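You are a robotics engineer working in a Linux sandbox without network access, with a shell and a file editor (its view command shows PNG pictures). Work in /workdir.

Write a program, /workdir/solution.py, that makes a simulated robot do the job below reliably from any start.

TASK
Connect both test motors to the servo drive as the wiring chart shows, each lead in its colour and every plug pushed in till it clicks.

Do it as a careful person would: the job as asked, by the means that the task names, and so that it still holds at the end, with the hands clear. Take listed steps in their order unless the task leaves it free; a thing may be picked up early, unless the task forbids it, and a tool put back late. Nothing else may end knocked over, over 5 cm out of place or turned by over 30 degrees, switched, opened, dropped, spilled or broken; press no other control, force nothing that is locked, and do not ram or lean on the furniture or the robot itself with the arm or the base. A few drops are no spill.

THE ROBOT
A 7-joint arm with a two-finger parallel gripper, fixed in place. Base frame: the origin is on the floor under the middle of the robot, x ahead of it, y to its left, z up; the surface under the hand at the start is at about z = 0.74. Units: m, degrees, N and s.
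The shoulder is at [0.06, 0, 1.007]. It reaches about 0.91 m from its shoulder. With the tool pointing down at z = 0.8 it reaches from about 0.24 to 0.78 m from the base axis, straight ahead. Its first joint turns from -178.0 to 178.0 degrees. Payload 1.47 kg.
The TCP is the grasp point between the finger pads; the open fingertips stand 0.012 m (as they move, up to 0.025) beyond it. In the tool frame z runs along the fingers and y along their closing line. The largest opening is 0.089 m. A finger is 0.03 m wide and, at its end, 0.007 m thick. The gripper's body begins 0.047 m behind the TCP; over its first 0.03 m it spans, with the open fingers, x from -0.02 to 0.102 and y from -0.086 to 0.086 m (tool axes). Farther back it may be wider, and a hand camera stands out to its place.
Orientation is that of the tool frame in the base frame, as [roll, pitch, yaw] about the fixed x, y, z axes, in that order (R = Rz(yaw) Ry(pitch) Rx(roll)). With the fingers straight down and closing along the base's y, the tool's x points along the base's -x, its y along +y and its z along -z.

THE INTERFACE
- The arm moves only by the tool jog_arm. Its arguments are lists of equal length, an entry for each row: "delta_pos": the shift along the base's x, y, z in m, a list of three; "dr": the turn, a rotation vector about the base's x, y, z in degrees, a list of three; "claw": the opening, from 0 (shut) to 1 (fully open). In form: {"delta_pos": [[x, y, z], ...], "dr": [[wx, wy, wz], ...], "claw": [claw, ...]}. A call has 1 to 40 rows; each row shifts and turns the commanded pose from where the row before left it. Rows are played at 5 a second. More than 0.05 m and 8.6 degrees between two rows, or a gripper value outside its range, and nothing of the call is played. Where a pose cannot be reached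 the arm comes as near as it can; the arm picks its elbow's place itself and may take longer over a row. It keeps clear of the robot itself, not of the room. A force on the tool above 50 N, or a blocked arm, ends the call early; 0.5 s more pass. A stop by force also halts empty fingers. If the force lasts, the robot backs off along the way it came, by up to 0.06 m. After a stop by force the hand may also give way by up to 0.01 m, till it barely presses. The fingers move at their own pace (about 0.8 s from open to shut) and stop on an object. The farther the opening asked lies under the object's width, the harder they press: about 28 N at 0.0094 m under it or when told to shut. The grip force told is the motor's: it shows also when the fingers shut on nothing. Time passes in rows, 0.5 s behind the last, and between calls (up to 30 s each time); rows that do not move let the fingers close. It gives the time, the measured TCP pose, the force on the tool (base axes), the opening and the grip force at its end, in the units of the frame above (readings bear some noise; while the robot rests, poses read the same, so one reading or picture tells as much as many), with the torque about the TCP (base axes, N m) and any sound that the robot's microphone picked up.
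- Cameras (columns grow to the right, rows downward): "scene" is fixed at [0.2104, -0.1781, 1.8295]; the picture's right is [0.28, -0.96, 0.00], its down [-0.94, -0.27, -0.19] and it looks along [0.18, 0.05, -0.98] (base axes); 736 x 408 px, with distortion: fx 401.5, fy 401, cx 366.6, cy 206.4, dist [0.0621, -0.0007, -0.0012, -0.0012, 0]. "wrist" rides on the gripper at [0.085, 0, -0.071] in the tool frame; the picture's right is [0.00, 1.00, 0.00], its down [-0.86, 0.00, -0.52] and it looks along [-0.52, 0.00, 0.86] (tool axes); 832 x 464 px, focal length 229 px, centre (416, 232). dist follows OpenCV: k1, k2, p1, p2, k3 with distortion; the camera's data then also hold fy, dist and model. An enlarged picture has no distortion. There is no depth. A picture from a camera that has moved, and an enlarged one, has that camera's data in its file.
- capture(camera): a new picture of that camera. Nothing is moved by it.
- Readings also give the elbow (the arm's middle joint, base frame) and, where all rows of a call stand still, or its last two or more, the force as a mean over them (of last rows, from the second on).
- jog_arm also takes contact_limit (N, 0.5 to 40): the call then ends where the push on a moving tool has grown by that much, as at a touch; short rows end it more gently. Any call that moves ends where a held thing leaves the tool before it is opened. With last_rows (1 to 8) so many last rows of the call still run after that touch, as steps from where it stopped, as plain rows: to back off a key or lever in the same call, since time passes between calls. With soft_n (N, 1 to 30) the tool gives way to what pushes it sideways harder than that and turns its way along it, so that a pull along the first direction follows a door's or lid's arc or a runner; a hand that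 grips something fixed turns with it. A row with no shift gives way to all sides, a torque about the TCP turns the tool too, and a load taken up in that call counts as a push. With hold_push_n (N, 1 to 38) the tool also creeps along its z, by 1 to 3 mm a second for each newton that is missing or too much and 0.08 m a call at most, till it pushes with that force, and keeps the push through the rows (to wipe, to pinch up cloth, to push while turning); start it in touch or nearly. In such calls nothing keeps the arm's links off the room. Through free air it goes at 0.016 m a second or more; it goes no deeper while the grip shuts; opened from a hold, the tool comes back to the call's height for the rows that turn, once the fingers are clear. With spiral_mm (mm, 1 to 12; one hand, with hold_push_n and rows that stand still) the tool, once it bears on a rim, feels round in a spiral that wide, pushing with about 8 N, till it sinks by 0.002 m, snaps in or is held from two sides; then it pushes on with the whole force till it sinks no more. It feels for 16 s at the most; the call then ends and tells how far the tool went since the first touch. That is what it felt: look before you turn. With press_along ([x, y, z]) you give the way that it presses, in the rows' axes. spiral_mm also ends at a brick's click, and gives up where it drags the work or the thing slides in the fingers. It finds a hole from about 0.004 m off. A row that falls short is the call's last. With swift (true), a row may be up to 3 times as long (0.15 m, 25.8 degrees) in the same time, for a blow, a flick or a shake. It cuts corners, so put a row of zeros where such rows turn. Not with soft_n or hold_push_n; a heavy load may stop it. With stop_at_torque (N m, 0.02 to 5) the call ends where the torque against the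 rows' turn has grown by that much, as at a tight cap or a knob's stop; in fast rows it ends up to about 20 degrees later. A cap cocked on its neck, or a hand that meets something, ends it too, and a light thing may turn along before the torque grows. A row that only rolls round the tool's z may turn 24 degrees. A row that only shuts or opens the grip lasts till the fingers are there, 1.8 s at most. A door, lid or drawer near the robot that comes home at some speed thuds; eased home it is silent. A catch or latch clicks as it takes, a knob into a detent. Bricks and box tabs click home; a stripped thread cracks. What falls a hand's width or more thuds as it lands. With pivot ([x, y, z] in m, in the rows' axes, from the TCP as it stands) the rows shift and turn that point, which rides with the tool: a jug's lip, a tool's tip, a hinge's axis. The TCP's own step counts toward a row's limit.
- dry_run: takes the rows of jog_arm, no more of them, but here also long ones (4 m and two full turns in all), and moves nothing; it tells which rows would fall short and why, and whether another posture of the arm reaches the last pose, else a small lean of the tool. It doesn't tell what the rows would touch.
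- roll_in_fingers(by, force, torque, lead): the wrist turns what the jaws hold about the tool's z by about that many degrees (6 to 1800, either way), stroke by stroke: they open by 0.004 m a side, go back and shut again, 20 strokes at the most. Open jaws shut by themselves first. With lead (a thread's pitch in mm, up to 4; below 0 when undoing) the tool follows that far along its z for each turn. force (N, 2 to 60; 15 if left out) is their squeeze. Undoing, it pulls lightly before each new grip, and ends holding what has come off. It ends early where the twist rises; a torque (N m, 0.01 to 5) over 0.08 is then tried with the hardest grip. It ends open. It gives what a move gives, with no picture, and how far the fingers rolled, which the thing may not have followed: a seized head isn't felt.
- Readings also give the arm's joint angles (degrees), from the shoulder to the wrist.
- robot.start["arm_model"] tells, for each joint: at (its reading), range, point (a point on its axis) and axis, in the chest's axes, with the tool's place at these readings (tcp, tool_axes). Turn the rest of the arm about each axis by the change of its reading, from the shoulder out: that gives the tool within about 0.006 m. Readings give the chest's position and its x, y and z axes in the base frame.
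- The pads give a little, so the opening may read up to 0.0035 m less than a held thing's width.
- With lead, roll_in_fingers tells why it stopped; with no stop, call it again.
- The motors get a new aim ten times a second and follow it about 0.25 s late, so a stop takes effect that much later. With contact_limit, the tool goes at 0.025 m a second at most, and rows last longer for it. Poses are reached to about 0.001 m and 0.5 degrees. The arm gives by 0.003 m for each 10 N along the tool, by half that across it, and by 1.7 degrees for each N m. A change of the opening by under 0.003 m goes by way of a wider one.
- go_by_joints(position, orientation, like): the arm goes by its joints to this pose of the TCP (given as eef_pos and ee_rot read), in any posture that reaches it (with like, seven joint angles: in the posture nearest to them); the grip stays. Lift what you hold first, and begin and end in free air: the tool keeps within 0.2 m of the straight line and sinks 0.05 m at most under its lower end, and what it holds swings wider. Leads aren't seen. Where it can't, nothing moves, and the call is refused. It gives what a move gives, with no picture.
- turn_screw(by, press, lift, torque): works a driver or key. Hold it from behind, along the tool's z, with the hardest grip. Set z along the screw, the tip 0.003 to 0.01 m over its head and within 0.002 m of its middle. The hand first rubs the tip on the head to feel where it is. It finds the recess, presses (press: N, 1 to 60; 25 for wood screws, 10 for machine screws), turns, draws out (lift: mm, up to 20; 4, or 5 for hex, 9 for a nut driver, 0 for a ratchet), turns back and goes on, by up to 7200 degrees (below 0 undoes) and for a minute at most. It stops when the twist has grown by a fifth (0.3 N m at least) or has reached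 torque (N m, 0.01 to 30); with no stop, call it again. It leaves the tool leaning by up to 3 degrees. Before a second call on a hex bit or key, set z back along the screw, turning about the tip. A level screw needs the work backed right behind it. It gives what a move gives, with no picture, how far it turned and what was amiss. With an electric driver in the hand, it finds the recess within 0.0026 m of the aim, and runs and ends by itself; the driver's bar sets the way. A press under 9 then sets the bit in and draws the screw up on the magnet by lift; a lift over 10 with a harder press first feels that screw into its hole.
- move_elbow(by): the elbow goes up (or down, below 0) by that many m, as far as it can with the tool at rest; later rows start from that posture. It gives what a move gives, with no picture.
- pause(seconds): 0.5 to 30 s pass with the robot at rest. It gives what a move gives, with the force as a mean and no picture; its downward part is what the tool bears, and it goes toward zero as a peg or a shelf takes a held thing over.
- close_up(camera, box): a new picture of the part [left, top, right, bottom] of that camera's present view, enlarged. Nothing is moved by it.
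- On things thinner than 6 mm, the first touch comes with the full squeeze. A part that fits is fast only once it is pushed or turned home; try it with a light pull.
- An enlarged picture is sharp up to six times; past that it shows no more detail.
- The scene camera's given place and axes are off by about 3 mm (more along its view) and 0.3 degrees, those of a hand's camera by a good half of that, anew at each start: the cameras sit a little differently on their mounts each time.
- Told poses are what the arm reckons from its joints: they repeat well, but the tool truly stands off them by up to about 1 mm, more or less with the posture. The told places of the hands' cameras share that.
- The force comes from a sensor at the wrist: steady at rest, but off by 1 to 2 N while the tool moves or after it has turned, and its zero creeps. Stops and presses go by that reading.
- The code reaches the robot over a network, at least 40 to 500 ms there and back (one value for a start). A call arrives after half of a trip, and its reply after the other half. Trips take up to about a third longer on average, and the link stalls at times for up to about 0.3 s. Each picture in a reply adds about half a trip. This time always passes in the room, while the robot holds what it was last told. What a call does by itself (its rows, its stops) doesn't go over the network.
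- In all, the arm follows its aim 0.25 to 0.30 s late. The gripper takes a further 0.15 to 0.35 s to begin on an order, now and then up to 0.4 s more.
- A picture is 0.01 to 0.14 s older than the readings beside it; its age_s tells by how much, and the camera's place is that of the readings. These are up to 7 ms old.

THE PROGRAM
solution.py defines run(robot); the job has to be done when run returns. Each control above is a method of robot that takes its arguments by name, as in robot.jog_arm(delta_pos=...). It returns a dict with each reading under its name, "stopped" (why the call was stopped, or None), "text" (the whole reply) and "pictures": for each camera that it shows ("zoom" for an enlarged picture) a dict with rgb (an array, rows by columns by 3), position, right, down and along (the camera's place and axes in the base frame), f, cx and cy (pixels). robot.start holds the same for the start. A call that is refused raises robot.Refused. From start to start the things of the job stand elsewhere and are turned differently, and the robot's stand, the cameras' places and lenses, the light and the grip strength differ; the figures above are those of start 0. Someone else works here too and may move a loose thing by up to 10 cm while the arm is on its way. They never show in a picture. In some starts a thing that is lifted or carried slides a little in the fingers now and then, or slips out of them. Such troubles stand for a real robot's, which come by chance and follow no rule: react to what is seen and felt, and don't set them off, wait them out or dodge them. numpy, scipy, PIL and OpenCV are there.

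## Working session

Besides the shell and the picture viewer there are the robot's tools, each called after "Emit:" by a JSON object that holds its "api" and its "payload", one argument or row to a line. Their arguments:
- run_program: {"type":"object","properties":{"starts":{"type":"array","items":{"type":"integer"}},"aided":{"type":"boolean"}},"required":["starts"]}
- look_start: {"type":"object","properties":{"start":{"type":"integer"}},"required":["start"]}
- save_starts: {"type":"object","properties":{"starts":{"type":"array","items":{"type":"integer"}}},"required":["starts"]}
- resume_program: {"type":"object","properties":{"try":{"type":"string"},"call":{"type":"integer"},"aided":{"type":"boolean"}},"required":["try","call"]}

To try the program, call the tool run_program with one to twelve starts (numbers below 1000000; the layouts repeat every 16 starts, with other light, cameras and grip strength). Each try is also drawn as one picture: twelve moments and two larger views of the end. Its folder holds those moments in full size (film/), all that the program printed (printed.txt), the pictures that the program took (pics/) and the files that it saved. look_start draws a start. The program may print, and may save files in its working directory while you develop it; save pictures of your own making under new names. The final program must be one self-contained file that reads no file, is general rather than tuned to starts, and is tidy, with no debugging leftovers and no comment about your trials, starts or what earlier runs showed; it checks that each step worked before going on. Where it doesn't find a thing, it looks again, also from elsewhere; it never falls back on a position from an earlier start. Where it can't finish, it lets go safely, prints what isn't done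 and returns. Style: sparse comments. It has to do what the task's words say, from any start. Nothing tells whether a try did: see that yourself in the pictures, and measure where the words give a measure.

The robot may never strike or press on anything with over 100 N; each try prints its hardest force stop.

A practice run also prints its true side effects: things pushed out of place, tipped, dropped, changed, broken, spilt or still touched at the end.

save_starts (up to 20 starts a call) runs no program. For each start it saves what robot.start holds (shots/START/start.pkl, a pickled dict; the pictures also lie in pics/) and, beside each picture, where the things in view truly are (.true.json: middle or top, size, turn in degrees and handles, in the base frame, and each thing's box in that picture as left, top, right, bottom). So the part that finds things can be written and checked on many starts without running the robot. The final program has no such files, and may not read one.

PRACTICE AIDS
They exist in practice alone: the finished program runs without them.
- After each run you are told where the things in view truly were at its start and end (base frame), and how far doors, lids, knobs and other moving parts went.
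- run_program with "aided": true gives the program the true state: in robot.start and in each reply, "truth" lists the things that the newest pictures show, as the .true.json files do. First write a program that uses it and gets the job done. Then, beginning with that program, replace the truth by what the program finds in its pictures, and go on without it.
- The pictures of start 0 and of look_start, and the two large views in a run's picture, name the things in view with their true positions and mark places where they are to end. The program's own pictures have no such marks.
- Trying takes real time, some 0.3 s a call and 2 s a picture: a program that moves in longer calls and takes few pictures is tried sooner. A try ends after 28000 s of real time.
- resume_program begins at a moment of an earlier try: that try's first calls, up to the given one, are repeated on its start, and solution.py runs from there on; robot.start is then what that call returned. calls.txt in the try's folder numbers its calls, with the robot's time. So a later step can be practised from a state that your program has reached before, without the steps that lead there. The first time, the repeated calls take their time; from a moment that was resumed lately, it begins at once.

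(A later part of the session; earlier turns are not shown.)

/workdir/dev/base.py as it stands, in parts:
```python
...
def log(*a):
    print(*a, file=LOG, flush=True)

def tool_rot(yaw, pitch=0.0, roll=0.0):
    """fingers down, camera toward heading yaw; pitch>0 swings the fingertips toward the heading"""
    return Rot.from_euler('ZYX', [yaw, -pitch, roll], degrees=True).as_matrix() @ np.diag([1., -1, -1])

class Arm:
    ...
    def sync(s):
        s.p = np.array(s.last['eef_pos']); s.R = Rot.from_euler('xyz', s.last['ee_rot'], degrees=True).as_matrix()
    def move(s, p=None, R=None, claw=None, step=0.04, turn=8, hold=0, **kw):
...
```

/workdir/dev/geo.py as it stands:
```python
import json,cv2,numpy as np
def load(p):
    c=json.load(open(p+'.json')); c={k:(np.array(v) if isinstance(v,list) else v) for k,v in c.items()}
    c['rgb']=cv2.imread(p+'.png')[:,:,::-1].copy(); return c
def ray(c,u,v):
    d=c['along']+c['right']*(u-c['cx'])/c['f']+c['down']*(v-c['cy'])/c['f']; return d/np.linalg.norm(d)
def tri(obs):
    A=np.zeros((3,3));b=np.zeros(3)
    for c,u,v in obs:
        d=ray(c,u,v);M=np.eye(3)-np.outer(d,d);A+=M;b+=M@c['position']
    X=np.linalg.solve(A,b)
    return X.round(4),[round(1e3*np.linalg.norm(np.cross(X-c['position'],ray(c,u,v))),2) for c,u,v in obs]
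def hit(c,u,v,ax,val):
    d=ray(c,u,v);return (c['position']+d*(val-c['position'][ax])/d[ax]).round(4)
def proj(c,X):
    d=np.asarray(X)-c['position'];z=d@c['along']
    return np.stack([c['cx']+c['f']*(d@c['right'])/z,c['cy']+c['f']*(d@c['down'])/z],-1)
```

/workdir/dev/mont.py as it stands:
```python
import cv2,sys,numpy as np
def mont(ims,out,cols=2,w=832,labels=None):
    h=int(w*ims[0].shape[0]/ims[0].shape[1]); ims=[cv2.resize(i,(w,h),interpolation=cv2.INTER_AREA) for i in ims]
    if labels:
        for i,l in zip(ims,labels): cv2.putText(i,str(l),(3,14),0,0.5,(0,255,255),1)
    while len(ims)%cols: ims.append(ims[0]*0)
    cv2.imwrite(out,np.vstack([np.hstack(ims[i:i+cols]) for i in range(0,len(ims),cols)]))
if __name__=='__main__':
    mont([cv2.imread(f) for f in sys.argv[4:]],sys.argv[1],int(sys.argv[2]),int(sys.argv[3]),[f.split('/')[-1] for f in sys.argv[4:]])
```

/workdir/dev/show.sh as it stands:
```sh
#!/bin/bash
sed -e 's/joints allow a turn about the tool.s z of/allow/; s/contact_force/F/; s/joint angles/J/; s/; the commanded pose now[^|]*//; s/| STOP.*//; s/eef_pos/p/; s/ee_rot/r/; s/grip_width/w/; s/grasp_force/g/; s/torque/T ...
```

```bash
cd /workdir; dev/show.sh runs/006_start0/log.txt | sed -e 's/|J: [^|]*//; s/|allow[^|]*//; s/|F: [^|]*|mean force/|mF/; s/{} -> //' | cut -c1-230;  python3 dev/mont.py v/a.png 3 660 $(ls runs/006_start0/pics/*.png | tail -n +3 | sed -n '1,4p;6,10p')
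```

```text
cmd [0.5093 0.2972 0.82  ] t: 2.4|p: [0.5096,0.2973,0.8196]|r: [-179.9,-0.1,-159.1]|F: [0.6,1.1,0.2]|T: [-0.16,0.08,0.0]|w: 0.0296|g: 0.1
cmd [0.5093 0.2972 0.7665] t: 3.9|p: [0.5098,0.2971,0.766]|r: [-179.9,0.0,-159.2]|F: [0.4,1.1,0.3]|T: [-0.16,0.06,0.0]|w: 0.0296|g: 0.1
cmd [0.5093 0.2972 0.7665] t: 5.4|p: [0.5097,0.2972,0.766]|r: [-179.9,0.0,-159.1]|mF: [0.52,1.03,0.35]|T: [-0.14,0.07,0.0]|w: 0.0163|g: 28.2
   truth {'name': 'orange plug','centre': [0.514,0.299,0.748],'size': [0.017,0.017,0.056],'yaw': -69.0,'tilt': 90,'foot_top_z': [0.74,0.757]}
cmd [0.5093 0.2972 0.798 ] t: 6.7|p: [0.5096,0.2967,0.7982]|r: [-179.9,0.0,-159.1]|F: [0.6,0.9,-0.3]|T: [-0.13,0.09,0.0]|w: 0.0163|g: 28.5
cmd [0.527 0.272 0.798] t: 7.9|p: [0.5273,0.2715,0.7974]|r: [-179.9,0.0,179.9]|F: [-0.4,0.2,-0.5]|T: [-0.03,-0.07,0.01]|w: 0.0163|g: 27.9
   truth {'name': 'orange plug','centre': [0.532,0.272,0.78],'size': [0.017,0.017,0.056],'yaw': -90.0,'tilt': 90,'foot_top_z': [0.771,0.788]}
cmd [0.551 0.272 0.798] t: 9.1|p: [0.551,0.2713,0.797]|r: [-179.9,0.0,180.0]|F: [-0.1,0.2,-0.9]|T: [-0.03,-0.02,0.01]|w: 0.0163|g: 27.2
   truth {'name': 'orange plug','centre': [0.556,0.271,0.78],'size': [0.017,0.017,0.056],'yaw': -90.0,'tilt': 90,'foot_top_z': [0.771,0.788]}
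cmd [0.553 0.272 0.798] t: 10.4|p: [0.5531,0.2717,0.7972]|r: [-179.9,0.0,180.0]|mF: [0.0,0.22,-0.54]|T: [-0.04,0.01,0.01]|w: 0.0163|g: 27.5
cmd [0.555 0.272 0.798] t: 11.6|p: [0.5551,0.2714,0.7975]|r: [-179.9,0.0,180.0]|mF: [-0.2,0.11,-0.83]|T: [-0.03,-0.05,0.0]|w: 0.0163|g: 27.6
cmd [0.557 0.272 0.798] t: 12.8|p: [0.5569,0.2719,0.7973]|r: [-179.9,0.0,180.0]|mF: [-0.23,0.01,-0.75]|T: [0.0,0.0,0.01]|w: 0.0163|g: 28.3
cmd [0.559 0.272 0.798] t: 14.0|p: [0.5588,0.2723,0.7987]|r: [-179.9,0.1,-179.9]|mF: [-1.48,0.36,1.31]|T: [0.0,0.02,0.02]|w: 0.0163|g: 27.8
cmd [0.561 0.272 0.798] t: 15.2|p: [0.5601,0.2722,0.7987]|r: [-179.9,0.0,-179.9]|mF: [-3.11,0.66,2.38]|T: [0.02,-0.04,0.02]|w: 0.0163|g: 27.8
cmd [0.563 0.272 0.798] t: 16.5|p: [0.5621,0.2724,0.799]|r: [-179.8,0.0,-179.9]|mF: [-4.22,-0.41,2.46]|T: [0.03,0.01,0.0]|w: 0.0163|g: 27.8
cmd [0.565 0.272 0.798] t: 17.7|p: [0.5629,0.2722,0.7989]|r: [-179.8,-0.1,-179.9]|mF: [-6.67,-0.91,3.61]|T: [0.0,0.0,-0.02]|w: 0.0163|g: 27.2
cmd [0.567 0.272 0.798] t: 18.9|p: [0.564,0.2723,0.7992]|r: [-179.8,-0.2,-179.9]|mF: [-9.18,-0.95,4.71]|T: [-0.01,-0.03,-0.02]|w: 0.0163|g: 28.2
cmd [0.569 0.272 0.798] t: 20.1|p: [0.566,0.2722,0.7989]|r: [-179.8,-0.2,-179.9]|mF: [-9.23,-1.16,4.92]|T: [0.01,0.0,-0.03]|w: 0.0163|g: 27.6
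cmd [0.571 0.272 0.798] t: 21.3|p: [0.5684,0.2722,0.7993]|r: [-179.8,-0.2,-179.9]|mF: [-8.31,-0.84,4.63]|T: [-0.03,0.0,-0.03]|w: 0.0163|g: 27.8|heard: snap 
cmd [0.573 0.272 0.798] t: 22.6|p: [0.5685,0.2723,0.7994]|r: [-179.7,-0.5,-179.9]|mF: [-12.26,-1.89,6.63]|T: [-0.07,0.09,-0.06]|w: 0.0163|g: 28.1
cmd [0.575 0.272 0.798] t: 23.8|p: [0.5686,0.2723,0.7994]|r: [-179.6,-0.6,-179.9]|mF: [-14.49,-2.68,7.65]|T: [-0.07,0.1,-0.08]|w: 0.0163|g: 28.5
   truth {'name': 'orange plug','centre': [0.573,0.272,0.782],'size': [0.017,0.017,0.056],'yaw': -90.0,'tilt': 91,'foot_top_z': [0.773,0.79]}
cmd [0.575 0.272 0.798] t: 25.9|p: [0.5686,0.2723,0.7994]|r: [-179.7,-0.6,-179.9]|mF: [-0.18,0.18,-0.14]|T: [0.0,-0.02,0.01]|w: 0.0293|g: 0.0
cmd [0.575 0.272 0.858] t: 27.0|p: [0.5751,0.2711,0.858]|r: [-179.8,-0.1,-179.9]|F: [-0.3,0.5,-0.2]|T: [-0.08,-0.03,0.0]|w: 0.0293|g: 0.1
   truth {'name': 'orange plug','centre': [0.573,0.272,0.782],'size': [0.017,0.017,0.056],'yaw': -90.0,'tilt': 91,'foot_top_z': [0.773,0.79]}
cmd [0.4941 0.1689 0.82  ] t: 28.5|p: [0.4936,0.1684,0.8192]|r: [-179.9,0.2,-166.9]|F: [0.5,0.3,0.0]|T: [-0.05,0.09,0.0]|w: 0.0293|g: 0.1
cmd [0.4941 0.1689 0.7665] t: 29.9|p: [0.4945,0.1687,0.766]|r: [-179.8,0.1,-167.0]|F: [0.7,0.4,-0.2]|T: [-0.06,0.1,-0.01]|w: 0.0293|g: 0.0
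cmd [0.4941 0.1689 0.7665] t: 31.3|p: [0.4944,0.1688,0.7658]|r: [-179.8,0.1,-167.0]|mF: [0.64,0.52,0.13]|T: [-0.06,0.12,0.0]|w: 0.0127|g: 27.3
   truth {'name': 'purple plug','centre': [0.499,0.17,0.746],'size': [0.013,0.013,0.056],'yaw': -77.0,'tilt': 90,'foot_top_z': [0.74,0.753]}
cmd [0.4941 0.1689 0.8   ] t: 32.6|p: [0.4945,0.1688,0.7998]|r: [-179.8,0.1,-167.0]|F: [0.6,0.5,-0.3]|T: [-0.08,0.09,-0.01]|w: 0.0127|g: 27.7
cmd [0.527  0.2225 0.8   ] t: 34.2|p: [0.5276,0.2219,0.7998]|r: [-179.8,-0.1,-179.8]|F: [0.0,-0.1,-0.1]|T: [0.01,0.0,0.0]|w: 0.0127|g: 28.1
   truth {'name': 'purple plug','centre': [0.532,0.222,0.78],'size': [0.013,0.013,0.056],'yaw': -90.0,'tilt': 90,'foot_top_z': [0.774,0.787]}
cmd [0.551  0.2225 0.8   ] t: 35.4|p: [0.5515,0.222,0.7993]|r: [-179.8,-0.1,-179.7]|F: [0.0,0.0,-0.7]|T: [0.0,0.0,0.0]|w: 0.0127|g: 27.9
   truth {'name': 'purple plug','centre': [0.556,0.222,0.78],'size': [0.013,0.013,0.056],'yaw': -90.0,'tilt': 90,'foot_top_z': [0.774,0.787]}
cmd [0.553  0.2225 0.8   ] t: 36.7|p: [0.5536,0.2214,0.7993]|r: [-179.8,0.0,-179.8]|mF: [-0.14,-0.11,-0.56]|T: [0.02,-0.05,0.0]|w: 0.0127|g: 27.3
cmd [0.555  0.2225 0.8   ] t: 37.9|p: [0.5557,0.2221,0.7994]|r: [-179.8,0.0,-179.8]|mF: [-0.07,-0.22,-0.38]|T: [0.0,-0.02,0.0]|w: 0.0127|g: 28.2
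cmd [0.557  0.2225 0.8   ] t: 39.1|p: [0.5575,0.2218,0.7995]|r: [-179.8,0.0,-179.8]|mF: [-0.26,-0.04,-0.13]|T: [0.0,-0.03,0.0]|w: 0.0127|g: 27.9
cmd [0.559  0.2225 0.8   ] t: 40.4|p: [0.5585,0.2222,0.7998]|r: [-179.7,-0.2,-179.8]|mF: [-3.41,-0.83,1.63]|T: [-0.05,0.0,-0.02]|w: 0.0127|g: 28.0
cmd [0.561  0.2225 0.8   ] t: 41.6|p: [0.5604,0.2223,0.8006]|r: [-179.8,0.0,-179.7]|mF: [-3.32,-0.46,2.77]|T: [0.0,-0.01,-0.01]|w: 0.0127|g: 27.5
cmd [0.563  0.2225 0.8   ] t: 42.8|p: [0.562,0.2223,0.8005]|r: [-179.8,-0.1,-179.8]|mF: [-4.67,-0.75,2.98]|T: [0.0,-0.08,-0.02]|w: 0.0127|g: 27.4
cmd [0.565  0.2225 0.8   ] t: 44.0|p: [0.5628,0.2224,0.8004]|r: [-179.7,-0.2,-179.8]|mF: [-6.62,-1.34,3.86]|T: [-0.02,0.01,-0.04]|w: 0.0127|g: 27.6
cmd [0.567  0.2225 0.8   ] t: 45.2|p: [0.5641,0.2224,0.8007]|r: [-179.7,-0.3,-179.8]|mF: [-9.33,-2.52,4.99]|T: [0.02,0.04,-0.06]|w: 0.0127|g: 27.9
cmd [0.569  0.2225 0.8   ] t: 46.5|p: [0.5663,0.2222,0.8006]|r: [-179.7,-0.3,-179.8]|mF: [-8.17,-1.48,4.69]|T: [-0.01,0.04,-0.05]|w: 0.0127|g: 27.7
cmd [0.571  0.2225 0.8   ] t: 47.7|p: [0.5684,0.2223,0.8007]|r: [-179.7,-0.3,-179.8]|mF: [-8.68,-1.42,5.4]|T: [-0.07,0.04,-0.05]|w: 0.0127|g: 28.0|heard: snap 
cmd [0.573  0.2225 0.8   ] t: 48.9|p: [0.5685,0.2223,0.8008]|r: [-179.7,-0.6,-179.8]|mF: [-12.76,-2.07,7.22]|T: [-0.05,0.09,-0.07]|w: 0.0127|g: 27.9
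cmd [0.575  0.2225 0.8   ] t: 50.1|p: [0.5687,0.2224,0.8008]|r: [-179.5,-0.8,-179.8]|mF: [-16.68,-3.3,8.81]|T: [-0.1,0.1,-0.11]|w: 0.0127|g: 27.8
   truth {'name': 'purple plug','centre': [0.573,0.222,0.782],'size': [0.013,0.013,0.056],'yaw': -90.0,'tilt': 90,'foot_top_z': [0.775,0.789]}
cmd [0.575  0.2225 0.8   ] t: 52.1|p: [0.5686,0.2224,0.8009]|r: [-179.6,-0.9,-179.9]|mF: [-0.06,0.22,-0.01]|T: [-0.04,0.0,-0.01]|w: 0.0289|g: 0.0
cmd [0.575  0.2225 0.86  ] t: 53.1|p: [0.5751,0.2218,0.859]|r: [-179.9,0.0,-179.8]|F: [0.2,-0.1,0.0]|T: [0.02,0.03,0.0]|w: 0.0289|g: 0.0
   truth {'name': 'purple plug','centre': [0.573,0.222,0.782],'size': [0.013,0.013,0.056],'yaw': -90.0,'tilt': 90,'foot_top_z': [0.775,0.789]}
```

View /workdir/v/a.png

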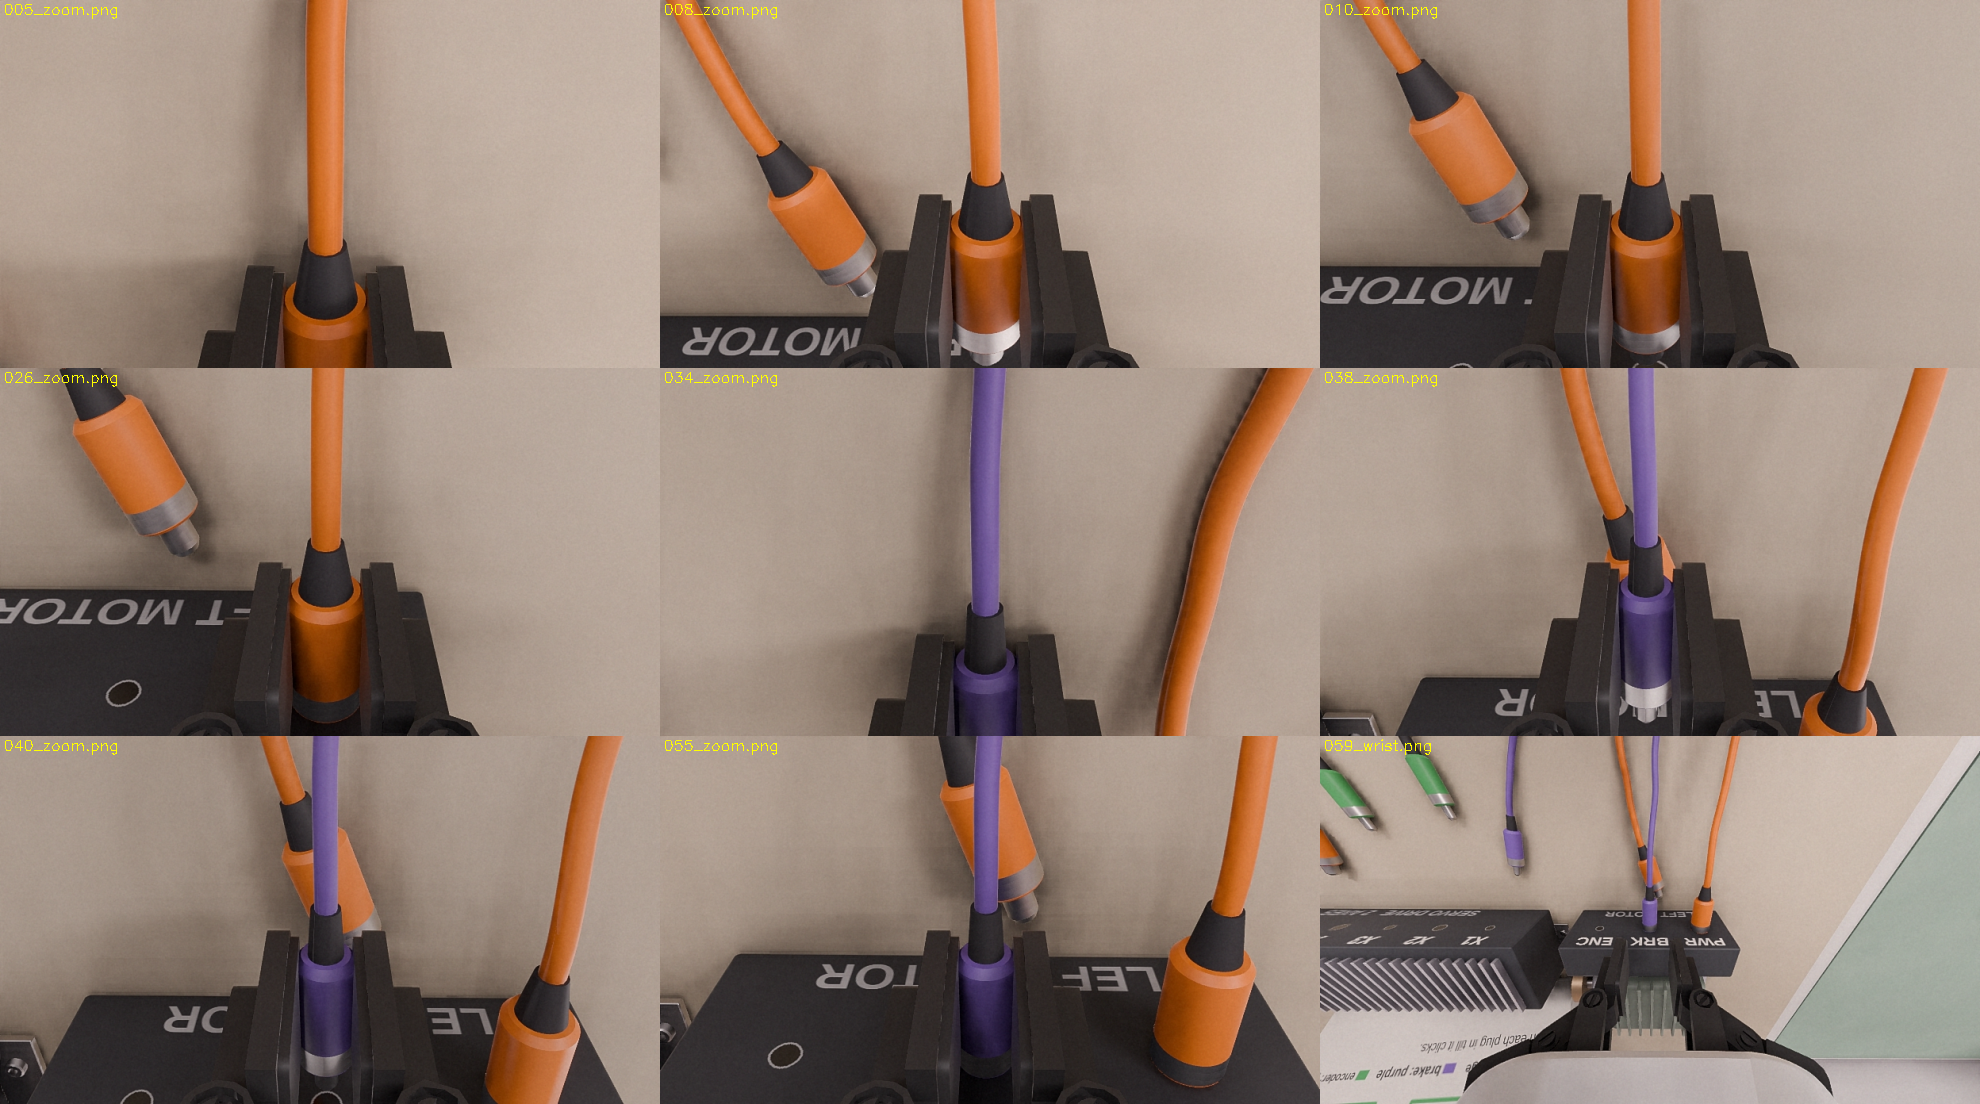

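Emit:
{"api": "save_starts", "payload": {
  "starts": [16,17,18,19,20,21,22,23,24,25,26,27,28,29,30,31,32,33,34,35]
}}

```text
shots/16: start.pkl, pics/000_scene.true.json, pics/000_wrist.true.json
shots/17: start.pkl, pics/000_scene.true.json, pics/000_wrist.true.json
shots/18: start.pkl, pics/000_scene.true.json, pics/000_wrist.true.json
shots/19: start.pkl, pics/000_scene.true.json, pics/000_wrist.true.json
shots/20: start.pkl, pics/000_scene.true.json, pics/000_wrist.true.json
shots/21: start.pkl, pics/000_scene.true.json, pics/000_wrist.true.json
shots/22: start.pkl, pics/000_scene.true.json, pics/000_wrist.true.json
shots/23: start.pkl, pics/000_scene.true.json, pics/000_wrist.true.json
shots/24: start.pkl, pics/000_scene.true.json, pics/000_wrist.true.json
shots/25: start.pkl, pics/000_scene.true.json, pics/000_wrist.true.json
shots/26: start.pkl, pics/000_scene.true.json, pics/000_wrist.true.json
shots/27: start.pkl, pics/000_scene.true.json, pics/000_wrist.true.json
shots/28: start.pkl, pics/000_scene.true.json, pics/000_wrist.true.json
shots/29: start.pkl, pics/000_scene.true.json, pics/000_wrist.true.json
shots/30: start.pkl, pics/000_scene.true.json, pics/000_wrist.true.json
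shots/31: start.pkl, pics/000_scene.true.json, pics/000_wrist.true.json
shots/32: start.pkl, pics/000_scene.true.json, pics/000_wrist.true.json
shots/33: start.pkl, pics/000_scene.true.json, pics/000_wrist.true.json
shots/34: start.pkl, pics/000_scene.true.json, pics/000_wrist.true.json
shots/35: start.pkl, pics/000_scene.true.json, pics/000_wrist.true.json
```

```bash
cd /workdir; cat > dev/m2.py <<'EOF'
import sys; sys.path.insert(0,'dev')
from geo import *
import pickle
np.set_printoptions(precision=2,suppress=True,linewidth=200)
def feat(p): 
    l=np.log(np.asarray(p,float)+6); return np.array([l[...,0]-l[...,1],l[...,2]-l[...,1],l[...,1]]).T
S={k:[] for k in ('orange','purple','green','table','white')}
for s in range(36):
    c=load(f'shots/{s}/pics/000_wrist'); T=json.load(open(f'shots/{s}/pics/000_wrist.true.json'))['things']
    P=[t for t in T if 'plug' in t['name']]
    if s<16:
        Q=[t for t in json.load(open(f'shots/{s}/pics/000_scene.true.json'))['things'] if 'plug' in t['name']]+P
        print(s,'rmax %.3f'%max(np.hypot(t['centre'][0]-.06,t['centre'][1]) for t in Q),'d',sorted({int((np.degrees(np.arctan2(t['centre'][1],t['centre'][0]-.06))-t['yaw'])%180-90) for t in Q}),'tilt',{t['tilt'] for t in Q},'z',{t['centre'][2] for t in Q})
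    tab=[]
    for t in P:
        u,v=proj(c,t['centre']).astype(int)
        if 20<u<812 and 20<v<260: tab.append(np.median(c['rgb'][v-20:v+20,u-20:u+20].reshape(-1,3),0))
    tab=feat(np.median(tab,0)); S['table'].append(tab); S['white'].append(feat(np.median(c['rgb'][445:,350:480].reshape(-1,3),0))-tab)
    for t in P:
        u,v=proj(c,t['centre']).round().astype(int)
        if 20<u<812 and 20<v<260: S[t['name'].split()[0]].append(feat(c['rgb'][v,u])-tab)
for k,v in S.items(): print(k,len(v)); print(np.percentile(v,[0,5,50,95,100],axis=0).T)
EOF
python3 dev/m2.py
```

```text
0 rmax 0.626 d [-70, -67, -12, -7, -1, 3, 8, 12] tilt {90} z {0.746, 0.748}
1 rmax 0.721 d [-20, -14, 12, 20, 27, 35, 56, 60, 69, 72] tilt {88, 90} z {0.746, 0.748, 0.747}
2 rmax 0.669 d [-49, -42, -24, -22, -18, -12, 8, 18, 21, 32] tilt {90} z {0.746, 0.748}
3 rmax 0.602 d [-53, -48, 7, 11, 13, 15, 20, 24, 43, 48] tilt {90} z {0.746, 0.748}
4 rmax 0.690 d [-6, 1, 5, 6, 12, 14, 42, 47, 63, 66] tilt {90} z {0.746, 0.748}
5 rmax 0.632 d [-37, -30, -21, -17, -8, 20, 24, 27, 31] tilt {90} z {0.746, 0.748}
6 rmax 0.579 d [-72, -69, 0, 9, 14, 21, 23, 28, 49, 55] tilt {88, 90} z {0.746, 0.748, 0.749}
7 rmax 0.715 d [-70, -68, -5, -3, -2, 3, 7, 8, 25, 33] tilt {90} z {0.746, 0.748}
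8 rmax 0.636 d [-64, -60, 0, 8, 24, 33, 45, 51, 61, 65] tilt {89, 90} z {0.746, 0.747, 0.748}
9 rmax 0.652 d [-48, -41, -13, -12, -8, -4, 17, 26, 55, 59] tilt {90, 87} z {0.746, 0.748, 0.747}
10 rmax 0.584 d [-73, -70, -14, -4, 18, 26, 29, 35, 41] tilt {90} z {0.746, 0.748}
11 rmax 0.649 d [-45, -39, 0, 2, 8, 9, 11, 17, 66, 70] tilt {90} z {0.746, 0.748}
12 rmax 0.613 d [-40, -34, -2, 6, 19, 23, 27, 30, 32, 39] tilt {90, 87} z {0.747, 0.746, 0.748}
13 rmax 0.586 d [-57, -53, -15, -7, -5, 3, 11, 18, 26, 37] tilt {90} z {0.746, 0.748}
14 rmax 0.668 d [-53, -49, -9, -6, 0, 2, 23, 30, 59, 64] tilt {90} z {0.746, 0.748}
15 rmax 0.645 d [-50, -45, -18, -17, -8, -7, 7, 15, 35, 42] tilt {88, 89, 90} z {0.747, 0.746, 0.748, 0.749}
numpy/_core/fromnumeric.py:3860: RuntimeWarning: Mean of empty slice.
  return _methods._mean(a, axis=axis, dtype=dtype,
numpy/_core/_methods.py:144: RuntimeWarning: invalid value encountered in scalar divide
  ret = ret.dtype.type(ret / rcount)
Traceback (most recent call last):
  File "/workdir/dev/m2.py", line 18, in <module>
    tab=feat(np.median(tab,0)); S['table'].append(tab); S['white'].append(feat(np.median(c['rgb'][445:,350:480].reshape(-1,3),0))-tab)
  File "/workdir/dev/m2.py", line 6, in feat
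    l=np.log(np.asarray(p,float)+6); return np.array([l[...,0]-l[...,1],l[...,2]-l[...,1],l[...,1]]).T
                                                      ~^^^^^^^
IndexError: invalid index to scalar variable.
```

```bash
cd /workdir; sed -i 's/    tab=feat(np.median/    if not tab: continue\n    tab=feat(np.median/; s/if s<16:/if s in (16,17):/' dev/m2.py; python3 dev/m2.py; python3 -c "
import pickle
for s in range(16,36):
    d=pickle.load(open(f'shots/{s}/start.pkl','rb')); print(s,d['eef_pos'],d['ee_rot'][2],d['joint angles'],d['pictures']['wrist']['f'],d['pictures']['wrist']['rgb'].shape)
" | head -8
cat dev/base.py - > solution.py <<'EOF'

def run(robot):
    a = Arm(robot)
    def go(p, R, like):
        try:
            a.last = robot.go_by_joints(position=list(p), orientation=Rot.from_matrix(R).as_euler('xyz', degrees=True).tolist(), like=like); a.sync()
            log('go', a.last['t'], a.last['eef_pos'], a.last['joint angles'], a.last['elbow'])
        except robot.Refused as e: log('refused', e)
    def mv(p, h, pitch=0):
        r = a.move(p, tool_rot(h + 180, -pitch)); log('  MV', p, h, r['t'], r['eef_pos'], r['joint angles'], r['elbow'], [l for l in r['text'].split('\n') if 'reach' in l])
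    go([0.45, 0.12, 1.05], tool_rot(180), [-30, 30, 50, 110, -30, 60, -150])
    log(list(a.last))
    mv([0.5, 0.0, 0.85], 25); mv([0.5, 0.0, 0.82], 45); mv([0.55, 0.27, 0.82], 0); mv([0.55, -0.2, 0.82], 0); mv([0.55, -0.4, 0.82], 0); mv([0.45, 0.1, 0.95], 0)
    go([0.45, -0.25, 1.05], tool_rot(180), [20, 30, -50, 110, 30, 60, 150])
    mv([0.5, -0.1, 0.85], -35); mv([0.5, -0.1, 0.82], -55); mv([0.55, -0.4, 0.82], 0); mv([0.55, 0.06, 0.82], 0); mv([0.55, 0.27, 0.82], 0); mv([0.45, 0.1, 0.95], 0)
    go([0.45, 0.12, 1.05], tool_rot(180), [20, -5, 0, 100, 0, 80, -160])
    mv([0.5, 0.0, 0.85], 25); mv([0.5, 0.0, 0.82], 45); mv([0.55, 0.27, 0.82], 0); mv([0.35, 0.0, 0.82], 20); mv([0.33, 0.0, 0.80], 50); mv([0.45, 0.1, 0.95], 0)
    r = robot.dry_run(delta_pos=[[0.1, -0.5, -0.1], [0, 0, 0]], dr=[[0, 0, 0], [0, 0, 40]], claw=[1, 1]); log('DRY', r)
    r = robot.dry_run(delta_pos=[[0.1, 0, -0.1]], dr=[[0, 0, 0]], claw=[1]); log('DRY', r)
    r = robot.close_up(camera='wrist', box=[0, 0, 832, 270]); log('Z', r['text'], r['pictures']['zoom']['rgb'].shape)
    r = robot.close_up(camera='wrist', box=[376, 200, 456, 350]); log('Z', r['text'], r['pictures']['zoom']['rgb'].shape)
    r = robot.close_up(camera='wrist', box=[116, 0, 716, 270]); log('Z', r['text'], r['pictures']['zoom']['rgb'].shape, {k: v for k, v in r['pictures']['zoom'].items() if k in ('f', 'cx', 'cy')})
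EOF
```

```text
16 rmax 0.626 d [-70, -67, -12, -7, -1, 3, 8, 12] tilt {90} z {0.746, 0.748}
17 rmax 0.721 d [-20, -14, 12, 20, 27, 35, 56, 60, 69, 72] tilt {88, 90} z {0.746, 0.748, 0.747}
orange 119
[[ 0.34  0.37  0.46  0.56  0.61]
 [-1.29 -0.96 -0.64 -0.37 -0.27]
 [-0.66 -0.51 -0.27 -0.12 -0.06]]
purple 60
[[-0.03  0.05  0.09  0.13  0.16]
 [ 0.48  0.51  0.59  0.68  0.7 ]
 [-0.72 -0.66 -0.45 -0.28 -0.22]]
green 117
[[-0.84 -0.75 -0.63 -0.5  -0.47]
 [-0.52 -0.45 -0.36 -0.27 -0.24]
 [-0.34 -0.2  -0.04  0.09  0.19]]
table 35
[[ 0.    0.05  0.1   0.15  0.17]
 [-0.17 -0.15 -0.08 -0.03 -0.01]
 [ 4.8   4.85  5.01  5.15  5.18]]
white 35
[[-0.14 -0.12 -0.08 -0.06 -0.04]
 [ 0.02  0.06  0.09  0.12  0.17]
 [ 0.14  0.15  0.23  0.32  0.35]]
16 [0.5031, -0.0454, 1.0454] 179.9 [85.4, -37.1, -70.1, 109.1, -34.6, 86.1, -157.5] 228.8 (464, 832, 3)
17 [-0.0134, 0.3884, 1.0304] -180.0 [100.1, -16.1, 0.5, 123.1, 0.1, 73.0, -79.4] 228.8 (464, 832, 3)
18 [0.3964, 0.2327, 1.045] 179.9 [49.9, -14.0, -13.4, 118.4, -3.4, 75.3, -142.3] 228.8 (464, 832, 3)
19 [0.457, 0.2648, 1.0323] 179.9 [33.2, -0.4, 0.6, 106.5, -0.1, 73.8, -146.2] 228.8 (464, 832, 3)
20 [0.3899, 0.0397, 1.1051] 180.0 [77.4, -46.8, -43.1, 118.2, -30.1, 98.3, -140.0] 228.8 (464, 832, 3)
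21 [0.2911, 0.4155, 1.0905] 180.0 [60.1, -0.4, 0.8, 97.2, 0.0, 83.3, -119.1] 228.8 (464, 832, 3)
22 [0.4029, 0.1021, 1.1159] 180.0 [72.2, -32.1, -39.2, 113.6, -19.6, 92.2, -143.3] 228.8 (464, 832, 3)
23 [0.2939, -0.3034, 1.0456] -180.0 [-51.0, -18.6, -1.1, 122.7, -0.3, 75.9, 128.0] 228.8 (464, 832, 3)
```

Emit:
{"api": "run_program", "payload": {
  "starts": [0],
  "aided": true
}}

```text
start 0: the program ran to its end; ended at 53 s after 26 calls; force stops 0; side effects: none; picture: runs/008_start0/film.png
truly, at the start (base frame, m): purple brake lead middle [0.394, 0.103, 0.743]; purple plug middle [0.499, 0.17, 0.746], turned -77.0 degrees; purple plug middle [0.518, 0.092, 0.746], turned -77.0 degrees; orange power lead middle [0.42, 0.219, 0.744]; orange plug middle [0.514, 0.299, 0.748], turned -69.0 degrees; orange plug middle [0.543, 0.224, 0.748], turned -69.0 degrees; green encoder lead middle [0.357, -0.012, 0.743]; green plug middle [0.469, 0.041, 0.746], turned -83.0 degrees; green plug middle [0.478, -0.038, 0.746], turned -83.0 degrees; orange power lead middle [0.398, -0.113, 0.746]; orange plug middle [0.519, -0.098, 0.748], turned -101.0 degrees; orange plug middle [0.505, -0.177, 0.748], turned -104.0 degrees; green encoder lead middle [0.379, -0.457, 0.743]; green plug middle [0.469, -0.371, 0.746], turned -65.0 degrees; green plug middle [0.503, -0.443, 0.746], turned -65.0 degrees; purple brake lead middle [0.293, -0.174, 0.743]
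truly, at the end (base frame, m): purple brake lead middle [0.394, 0.103, 0.743]; purple plug middle [0.499, 0.17, 0.746], turned -77.0 degrees; purple plug middle [0.518, 0.092, 0.746], turned -77.0 degrees; orange power lead middle [0.42, 0.219, 0.744]; orange plug middle [0.514, 0.299, 0.748], turned -69.0 degrees; orange plug middle [0.543, 0.224, 0.748], turned -69.0 degrees; green encoder lead middle [0.357, -0.012, 0.743]; green plug middle [0.469, 0.041, 0.746], turned -83.0 degrees; green plug middle [0.478, -0.038, 0.746], turned -83.0 degrees; orange power lead middle [0.398, -0.113, 0.746]; orange plug middle [0.519, -0.098, 0.748], turned -101.0 degrees; orange plug middle [0.505, -0.177, 0.748], turned -104.0 degrees; green encoder lead middle [0.379, -0.457, 0.743]; green plug middle [0.469, -0.371, 0.746], turned -65.0 degrees; green plug middle [0.503, -0.443, 0.746], turned -65.0 degrees; purple brake lead middle [0.293, -0.174, 0.743]
```

```bash
cd /workdir; grep -v '^cmd' $(ls -d runs/* | tail -1)/log.txt | sed 's/, /,/g' | cut -c1-900
```

```text
go 1.5 [0.4497,0.1202,1.0497] [11.6,-13.9,4.8,117.8,1.2,76.1,-163.9] [0.0399,0.0002,1.3039]
['stopped','text','t','eef_pos','ee_rot','contact_force','torque','grip_width','grasp_force','joint angles','elbow','chest position','chest axes','truth','pictures']
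  MV [0.5,0.0,0.85] 25 3.6 [0.5002,-0.0001,0.8501] [100.1,-31.8,-96.3,130.3,-40.5,53.5,-175.5] [0.139,-0.148,1.2529] []
  MV [0.5,0.0,0.82] 45 4.9 [0.5002,-0.0001,0.8206] [101.9,-80.5,-84.4,127.5,-79.2,88.4,-175.3] [0.1699,-0.2711,1.0601] []
  MV [0.55,0.27,0.82] 0 6.9 [0.5507,0.2699,0.8206] [150.5,-75.5,-92.5,99.9,-76.3,85.5,-110.6] [0.3331,-0.0941,1.0781] []
  MV [0.55,-0.2,0.82] 0 9.9 [0.5498,-0.2001,0.8197] [93.8,-78.8,-88.8,107.6,-78.7,87.5,-158.9] [0.1311,-0.2828,1.065] []
  MV [0.55,-0.4,0.82] 0 11.5 [0.5495,-0.3333,0.82] [93.4,-89.6,-81.7,91.1,-89.3,98.1,-175.4] [0.1289,-0.2891,1.017] ['out of reach,approached as far as the arm can: row 4 (row 4: joint 7 at its end (1 is at the shoulder); short by 0.027 m and 0.0 degrees)']
  MV [0.45,0.1,0.95] 0 14.7 [0.4498,0.1002,0.9496] [113.3,-76.2,-65.2,126.1,-64.0,100.9,-115.1] [0.214,-0.2382,1.098] []
go 20.6 [0.4499,-0.2502,1.0503] [-2.5,-3.4,-29.3,106.6,-1.6,76.7,148.4] [0.0871,-0.0271,1.3017]
  MV [0.5,-0.1,0.85] -35 24.6 [0.5004,-0.0999,0.849] [-114.5,-49.5,92.4,125.8,55.7,66.0,163.4] [0.2009,0.1819,1.1961] []
  MV [0.5,-0.1,0.82] -55 25.9 [0.5004,-0.0996,0.8195] [-115.9,-70.2,89.1,125.4,73.0,79.2,175.3] [0.227,0.225,1.1069] []
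  MV [0.55,-0.4,0.82] 0 28.1 [0.5514,-0.3987,0.8198] [-175.4,-70.0,104.5,79.5,67.5,80.2,109.8] [0.3431,-0.0281,1.0949] []
  MV [0.55,0.06,0.82] 0 31.1 [0.5501,0.06,0.8199] [-103.3,-66.1,94.1,116.6,69.6,75.8,144.0] [0.1732,0.2501,1.1219] []
  MV [0.55,0.27,0.82] 0 33.0 [0.5505,0.2706,0.8192] [-93.0,-69.6,97.4,100.2,70.4,79.5,170.3] [0.1271,0.274,1.103] []
  MV [0.45,0.1,0.95] 0 34.8 [0.4501,0.1003,0.9503] [-76.8,-60.5,68.6,127.5,54.2,87.0,151.3] [0.051,0.2498,1.168] []
go 41.7 [0.4504,0.1198,1.0501] [15.6,-13.8,1.3,117.8,0.3,76.0,-163.2] [0.0409,-0.0039,1.3041]
  MV [0.5,0.0,0.85] 25 43.8 [0.4995,-0.0002,0.8498] [100.0,-31.7,-96.3,130.5,-40.6,53.4,-175.2] [0.1389,-0.1469,1.2531] []
  MV [0.5,0.0,0.82] 45 45.0 [0.4998,-0.0001,0.82] [101.6,-79.6,-84.8,127.6,-78.4,87.3,-175.5] [0.169,-0.271,1.0637] []
  MV [0.55,0.27,0.82] 0 47.0 [0.5503,0.2702,0.8197] [150.5,-74.5,-93.4,100.1,-75.3,84.4,-110.6] [0.332,-0.0941,1.0819] []
  MV [0.35,0.0,0.82] 20 49.6 [0.3495,0.0002,0.8196] [76.0,-83.1,-76.9,156.9,-75.3,88.5,-146.6] [0.04,-0.2931,1.054] []
  MV [0.33,0.0,0.8] 50 51.0 [0.3294,0.0005,0.7992] [73.1,-90.1,-80.6,161.1,-81.0,93.0,-175.4] [0.0249,-0.295,1.0152] []
  MV [0.45,0.1,0.95] 0 53.0 [0.4496,0.1009,0.9498] [109.2,-67.2,-67.5,126.6,-58.5,93.1,-118.4] [0.1919,-0.232,1.1389] []
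DRY {'stopped': None,'text': 'would fall short: row 1,2 (row 1: joint 7 at its end (1 is at the shoulder); short by 0.068 m and 0.0 degrees; another posture of the arm reaches the last pose)','would fall short': 'row 1,2 (row 1: joint 7 at its end (1 is at the shoulder); short by 0.068 m and 0.0 degrees; another posture of the arm reaches the last pose)','truth': [{'name': 'purple brake lead','centre': [0.394,0.103,0.743],'corners': [[0.33,0.064,0.742],[0.492,0.086,0.746],[0.474,0.164,0.746],[0.326,0.113,0.742]],'top_z': 0.747},{'name': 'purple plug','centre': [0.499,0.17,0.746],'size': [0.013,0.013,0.056],'yaw': -77.0,'tilt': 90,'foot_top_z': [0.74,0.753]},{'name': 'purple plug','centre': [0.518,0.092,0.746],'size': [0.013,0.013,0.056],'yaw': -77.0,'tilt': 90,'foot_top_z': [0.74,0.753]},{'name': 'orange power lead','centre': [0.42,0.219,0.744],'corners': [[0.377,0.166,0.743],[0.519,0.21
DRY {'stopped': None,'text': 'every row is in reach','every row is in reach': '','truth': [{'name': 'purple brake lead','centre': [0.394,0.103,0.743],'corners': [[0.33,0.064,0.742],[0.492,0.086,0.746],[0.474,0.164,0.746],[0.326,0.113,0.742]],'top_z': 0.747},{'name': 'purple plug','centre': [0.499,0.17,0.746],'size': [0.013,0.013,0.056],'yaw': -77.0,'tilt': 90,'foot_top_z': [0.74,0.753]},{'name': 'purple plug','centre': [0.518,0.092,0.746],'size': [0.013,0.013,0.056],'yaw': -77.0,'tilt': 90,'foot_top_z': [0.74,0.753]},{'name': 'orange power lead','centre': [0.42,0.219,0.744],'corners': [[0.377,0.166,0.743],[0.519,0.215,0.748],[0.49,0.289,0.748],[0.353,0.23,0.743]],'top_z': 0.749},{'name': 'orange plug','centre': [0.514,0.299,0.748],'size': [0.017,0.017,0.056],'yaw': -69.0,'tilt': 90,'foot_top_z': [0.74,0.757]},{'name': 'orange plug','centre': [0.543,0.224,0.748],'size': [0.017,0.017,0.056
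Z 1.00 times; it has an f,cx and cy of its own (464,832,3)
Z 3.09 times; it has an f,cx and cy of its own (464,832,3)
Z 1.39 times; it has an f,cx and cy of its own (464,832,3) {'f': 317.2,'cx': 416.0,'cy': 321.7}
```

```bash
cd /workdir; mkdir -p src; cat > src/00_head.py <<'EOF'
"""Wires two test motors to a servo drive as the chart behind them shows.

Once the rig is found, all places are in the bench frame: its origin is on the
floor under the middle of the drive's front, x points into the sockets, y to
the left and z up.
"""
import itertools
from dataclasses import dataclass

import cv2
import numpy as np
from scipy import ndimage, optimize, sparse
from scipy.sparse.csgraph import dijkstra
from scipy.spatial.transform import Rotation

TABLE = 0.74
UP = np.array([0.0, 0.0, 1.0])
SHOULDER = np.array([0.06, 0.0, 1.007])
REACH = 0.712
FULL_OPENING = 0.089
FINGERTIP = 0.025

# log(R/G) and log(B/G), measured from the bench top's.
HUES = {"orange": (0.44, -0.56), "purple": (0.08, 0.55), "green": (-0.57, -0.32)}
BODY_RADIUS = {"orange": 0.0085, "purple": 0.0065, "green": 0.0065}
CABLE_RADIUS = {"orange": 0.003, "purple": 0.0024, "green": 0.0024}
CABLE_LENGTH = 0.36
# Stations along a plug, from its middle.
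BOOT_END, BODY_REAR, COLLAR, BODY_FRONT, PIN_TIP = -0.028, -0.016, 0.009, 0.017, 0.028
SOCKET_HEIGHT = 0.042


class Trouble(Exception):
    """A step that did not work."""


def unit(v):
    return np.asarray(v, float) / np.linalg.norm(v)


def wrap(degrees):
    return (degrees + 180.0) % 360.0 - 180.0


def bearing(v):
    return float(np.degrees(np.arctan2(v[1], v[0])))


def frame(heading, rise=0.0):
    """Columns: forward, left and up of something that points this way."""
    h, r = np.radians(heading), np.radians(rise)
    ch, sh, cr, sr = np.cos(h), np.sin(h), np.cos(r), np.sin(r)
    return np.array([[ch * cr, -sh, -ch * sr], [sh * cr, ch, -sh * sr], [sr, 0.0, cr]])


def sample(image, pixels):
    pixels = np.asarray(pixels)
    return ndimage.map_coordinates(image, [pixels[..., 1], pixels[..., 0]], order=1)


EOF
cat > src/10_view.py <<'EOF'
# ---------------------------------------------------------------- pictures

def chroma(rgb):
    logs = np.log(np.asarray(rgb, np.float32) + 14.0)
    return np.stack([logs[..., 0] - logs[..., 1], logs[..., 2] - logs[..., 1]], -1)


def colour_scores(rgb, neutral):
    """For each lead colour a map that is near 1 on it and near 0 elsewhere."""
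    c = chroma(rgb) - np.float32(neutral)
    scores = {}
    for name, (a, b) in HUES.items():
        along = c[..., 0] * a + c[..., 1] * b
        across = np.abs(c[..., 0] * b - c[..., 1] * a)
        scores[name] = np.clip((along - 0.7 * across) / (a * a + b * b), 0, 1)
    return scores


@dataclass
class Sheet:
    """A raster laid on a plane in space."""
    corner: np.ndarray
    across: np.ndarray
    down: np.ndarray
    size: tuple
    pitch: float

    @classmethod
    def spanning(cls, origin, across, down, columns, rows, pitch):
        corner = np.asarray(origin) + across * columns[0] + down * rows[0]
        size = (round((columns[1] - columns[0]) / pitch), round((rows[1] - rows[0]) / pitch))
        return cls(corner, across, down, size, pitch)

    def place(self, pixels):
        return self.corner + np.asarray(pixels) @ np.array([self.across, self.down]) * self.pitch

    def pixel(self, places):
        return (np.asarray(places) - self.corner) @ np.array([self.across, self.down]).T / self.pitch

    def places_of(self, mask):
        return self.place(np.argwhere(mask)[:, ::-1])


class View:
    def __init__(self, picture, turn=np.eye(3), origin=np.zeros(3)):
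        self.rgb = np.ascontiguousarray(picture["rgb"], np.float32)
        self.grey = self.rgb.mean(2)
        self.position = turn.T @ (np.asarray(picture["position"]) - origin)
        axes = np.array([picture[k] for k in ("right", "down", "along")]) @ turn
        f = picture["f"]
        self.matrix = np.array([[f, 0, picture["cx"] - 0.5], [0, f, picture["cy"] - 0.5], [0, 0, 1]]) @ axes

    def project(self, places):
        q = (np.asarray(places) - self.position) @ self.matrix.T
        return q[..., :2] / q[..., 2:]

    def at_height(self, pixels, z):
        rays = np.c_[pixels, np.ones(len(pixels))] @ np.linalg.inv(self.matrix).T
        rays = rays[rays[:, 2] < -0.05]
        return self.position + rays * ((z - self.position[2]) / rays[:, 2:])

    def flatten(self, image, sheet, outside=0.0):
        """The image as it falls on the sheet."""
        h = self.matrix @ np.array([sheet.across * sheet.pitch, sheet.down * sheet.pitch,
                                    sheet.corner - self.position]).T
        flat = cv2.warpPerspective(image, h, sheet.size, flags=cv2.INTER_LINEAR | cv2.WARP_INVERSE_MAP,
                                   borderValue=(outside,) * 3)
        flat[np.add.outer(np.arange(sheet.size[1]) * h[2, 1], np.arange(sheet.size[0]) * h[2, 0]) < -h[2, 2]] = outside
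        return flat


EOF
cat > src/30_rig.py <<'EOF'
# ---------------------------------------------------------------- the rig

def bearing_of_leads(views):
    """The direction from the shoulder in which the purple and orange things lie."""
    found = []
    for view in views:
        scores = colour_scores(cv2.GaussianBlur(view.rgb, (0, 0), 0.7), (0.09, -0.07))
        for name, weight in (("purple", 3), ("orange", 1)):
            pixels = np.argwhere((scores[name] > 0.6) & (view.grey > 60))[:, ::-1]
            offsets = (view.at_height(pixels, TABLE) - SHOULDER)[:, :2]
            offsets = offsets[np.linalg.norm(offsets, axis=1) < 0.85]
            found += [np.unique(np.round(offsets / 0.02), axis=0)] * weight
    cells = np.concatenate(found)
    return bearing(cells.mean(0)) if len(cells) > 60 else None


def find_front(view, guess):
    """The foot of the row of dark housings: its middle and the heading into it."""
    best = (0.0, None, None)
    for heading in guess + np.arange(-45, 45.1, 1.0):
        ahead, left, _ = frame(heading).T
        sheet = Sheet.spanning([*SHOULDER[:2], TABLE], ahead, left, (0.3, 0.8), (-0.8, 0.8), 0.003)
        flat = np.log(view.flatten(view.grey, sheet, np.nan) + 10)
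        steps = np.lib.stride_tricks.sliding_window_view(flat, 12, axis=1)
        drop = steps[..., :4].mean(2) - steps[..., 6:].max(2)
        edge = np.clip(np.nan_to_num(drop) / 0.8, 0, 1)
        column = int(edge.sum(0).argmax())
        rows = np.flatnonzero(ndimage.binary_opening(edge[:, column] > 0.4, np.ones(15)))
        if edge[:, column].sum() > best[0] and len(rows) * sheet.pitch > 0.4:
            best = (edge[:, column].sum(), sheet.place([column + 5, (rows[0] + rows[-1]) / 2]), heading)
    if best[1] is None:
        raise Trouble("the drive and the motors are not in view")
    return best[1], best[2]


EOF
cat > dev/t1.py <<'EOF'
import glob,pickle,time
exec(''.join(open(f).read() for f in sorted(glob.glob('/workdir/src/[0-8]*.py'))))
for s in range(36):
    d=pickle.load(open(f'/workdir/shots/{s}/start.pkl','rb'))
    vs=[View(d['pictures'][k]) for k in ('scene','wrist')]
    b=bearing_of_leads(vs); t=time.time()
    try: m,h=find_front(vs[1],b); o=frame(h).T@(m-SHOULDER); r=(m.round(3)[:2],round(h,1),'mid az %.0f'%bearing(m-SHOULDER),o.round(3)[:2])
    except Trouble as e: r=('none',)
    print(s,round(b),*r)
EOF
python3 dev/t1.py
```

```text
0 2 none
1 50 [ 0.587 -0.432] 22.2 mid az -39 [ 0.324 -0.599]
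2 -16 none
3 12 none
4 42 none
5 42 none
6 1 none
7 -6 none
8 -2 none
9 38 [0.546 0.368] 45.5 mid az 37 [ 0.603 -0.089]
10 6 none
11 3 [ 0.597 -0.028] -0.2 mid az -3 [ 0.537 -0.026]
12 57 none
13 21 none
14 58 none
15 1 none
16 2 [ 0.599 -0.06 ] -0.6 mid az -6 [ 0.54  -0.054]
17 68 none
18 -12 none
19 -1 none
20 49 none
21 60 [ 0.752 -0.012] 51.0 mid az -1 [ 0.426 -0.545]
22 -4 none
23 -11 none
24 -8 none
25 65 [0.722 0.023] 46.3 mid az 2 [ 0.474 -0.462]
26 12 none
27 6 none
28 45 [0.538 0.376] 45.7 mid az 38 [ 0.603 -0.079]
29 15 none
30 66 [ 0.621 -0.032] 51.9 mid az -3 [ 0.321 -0.461]
31 -1 none
32 0 none
33 69 none
34 -20 none
35 1 none
```

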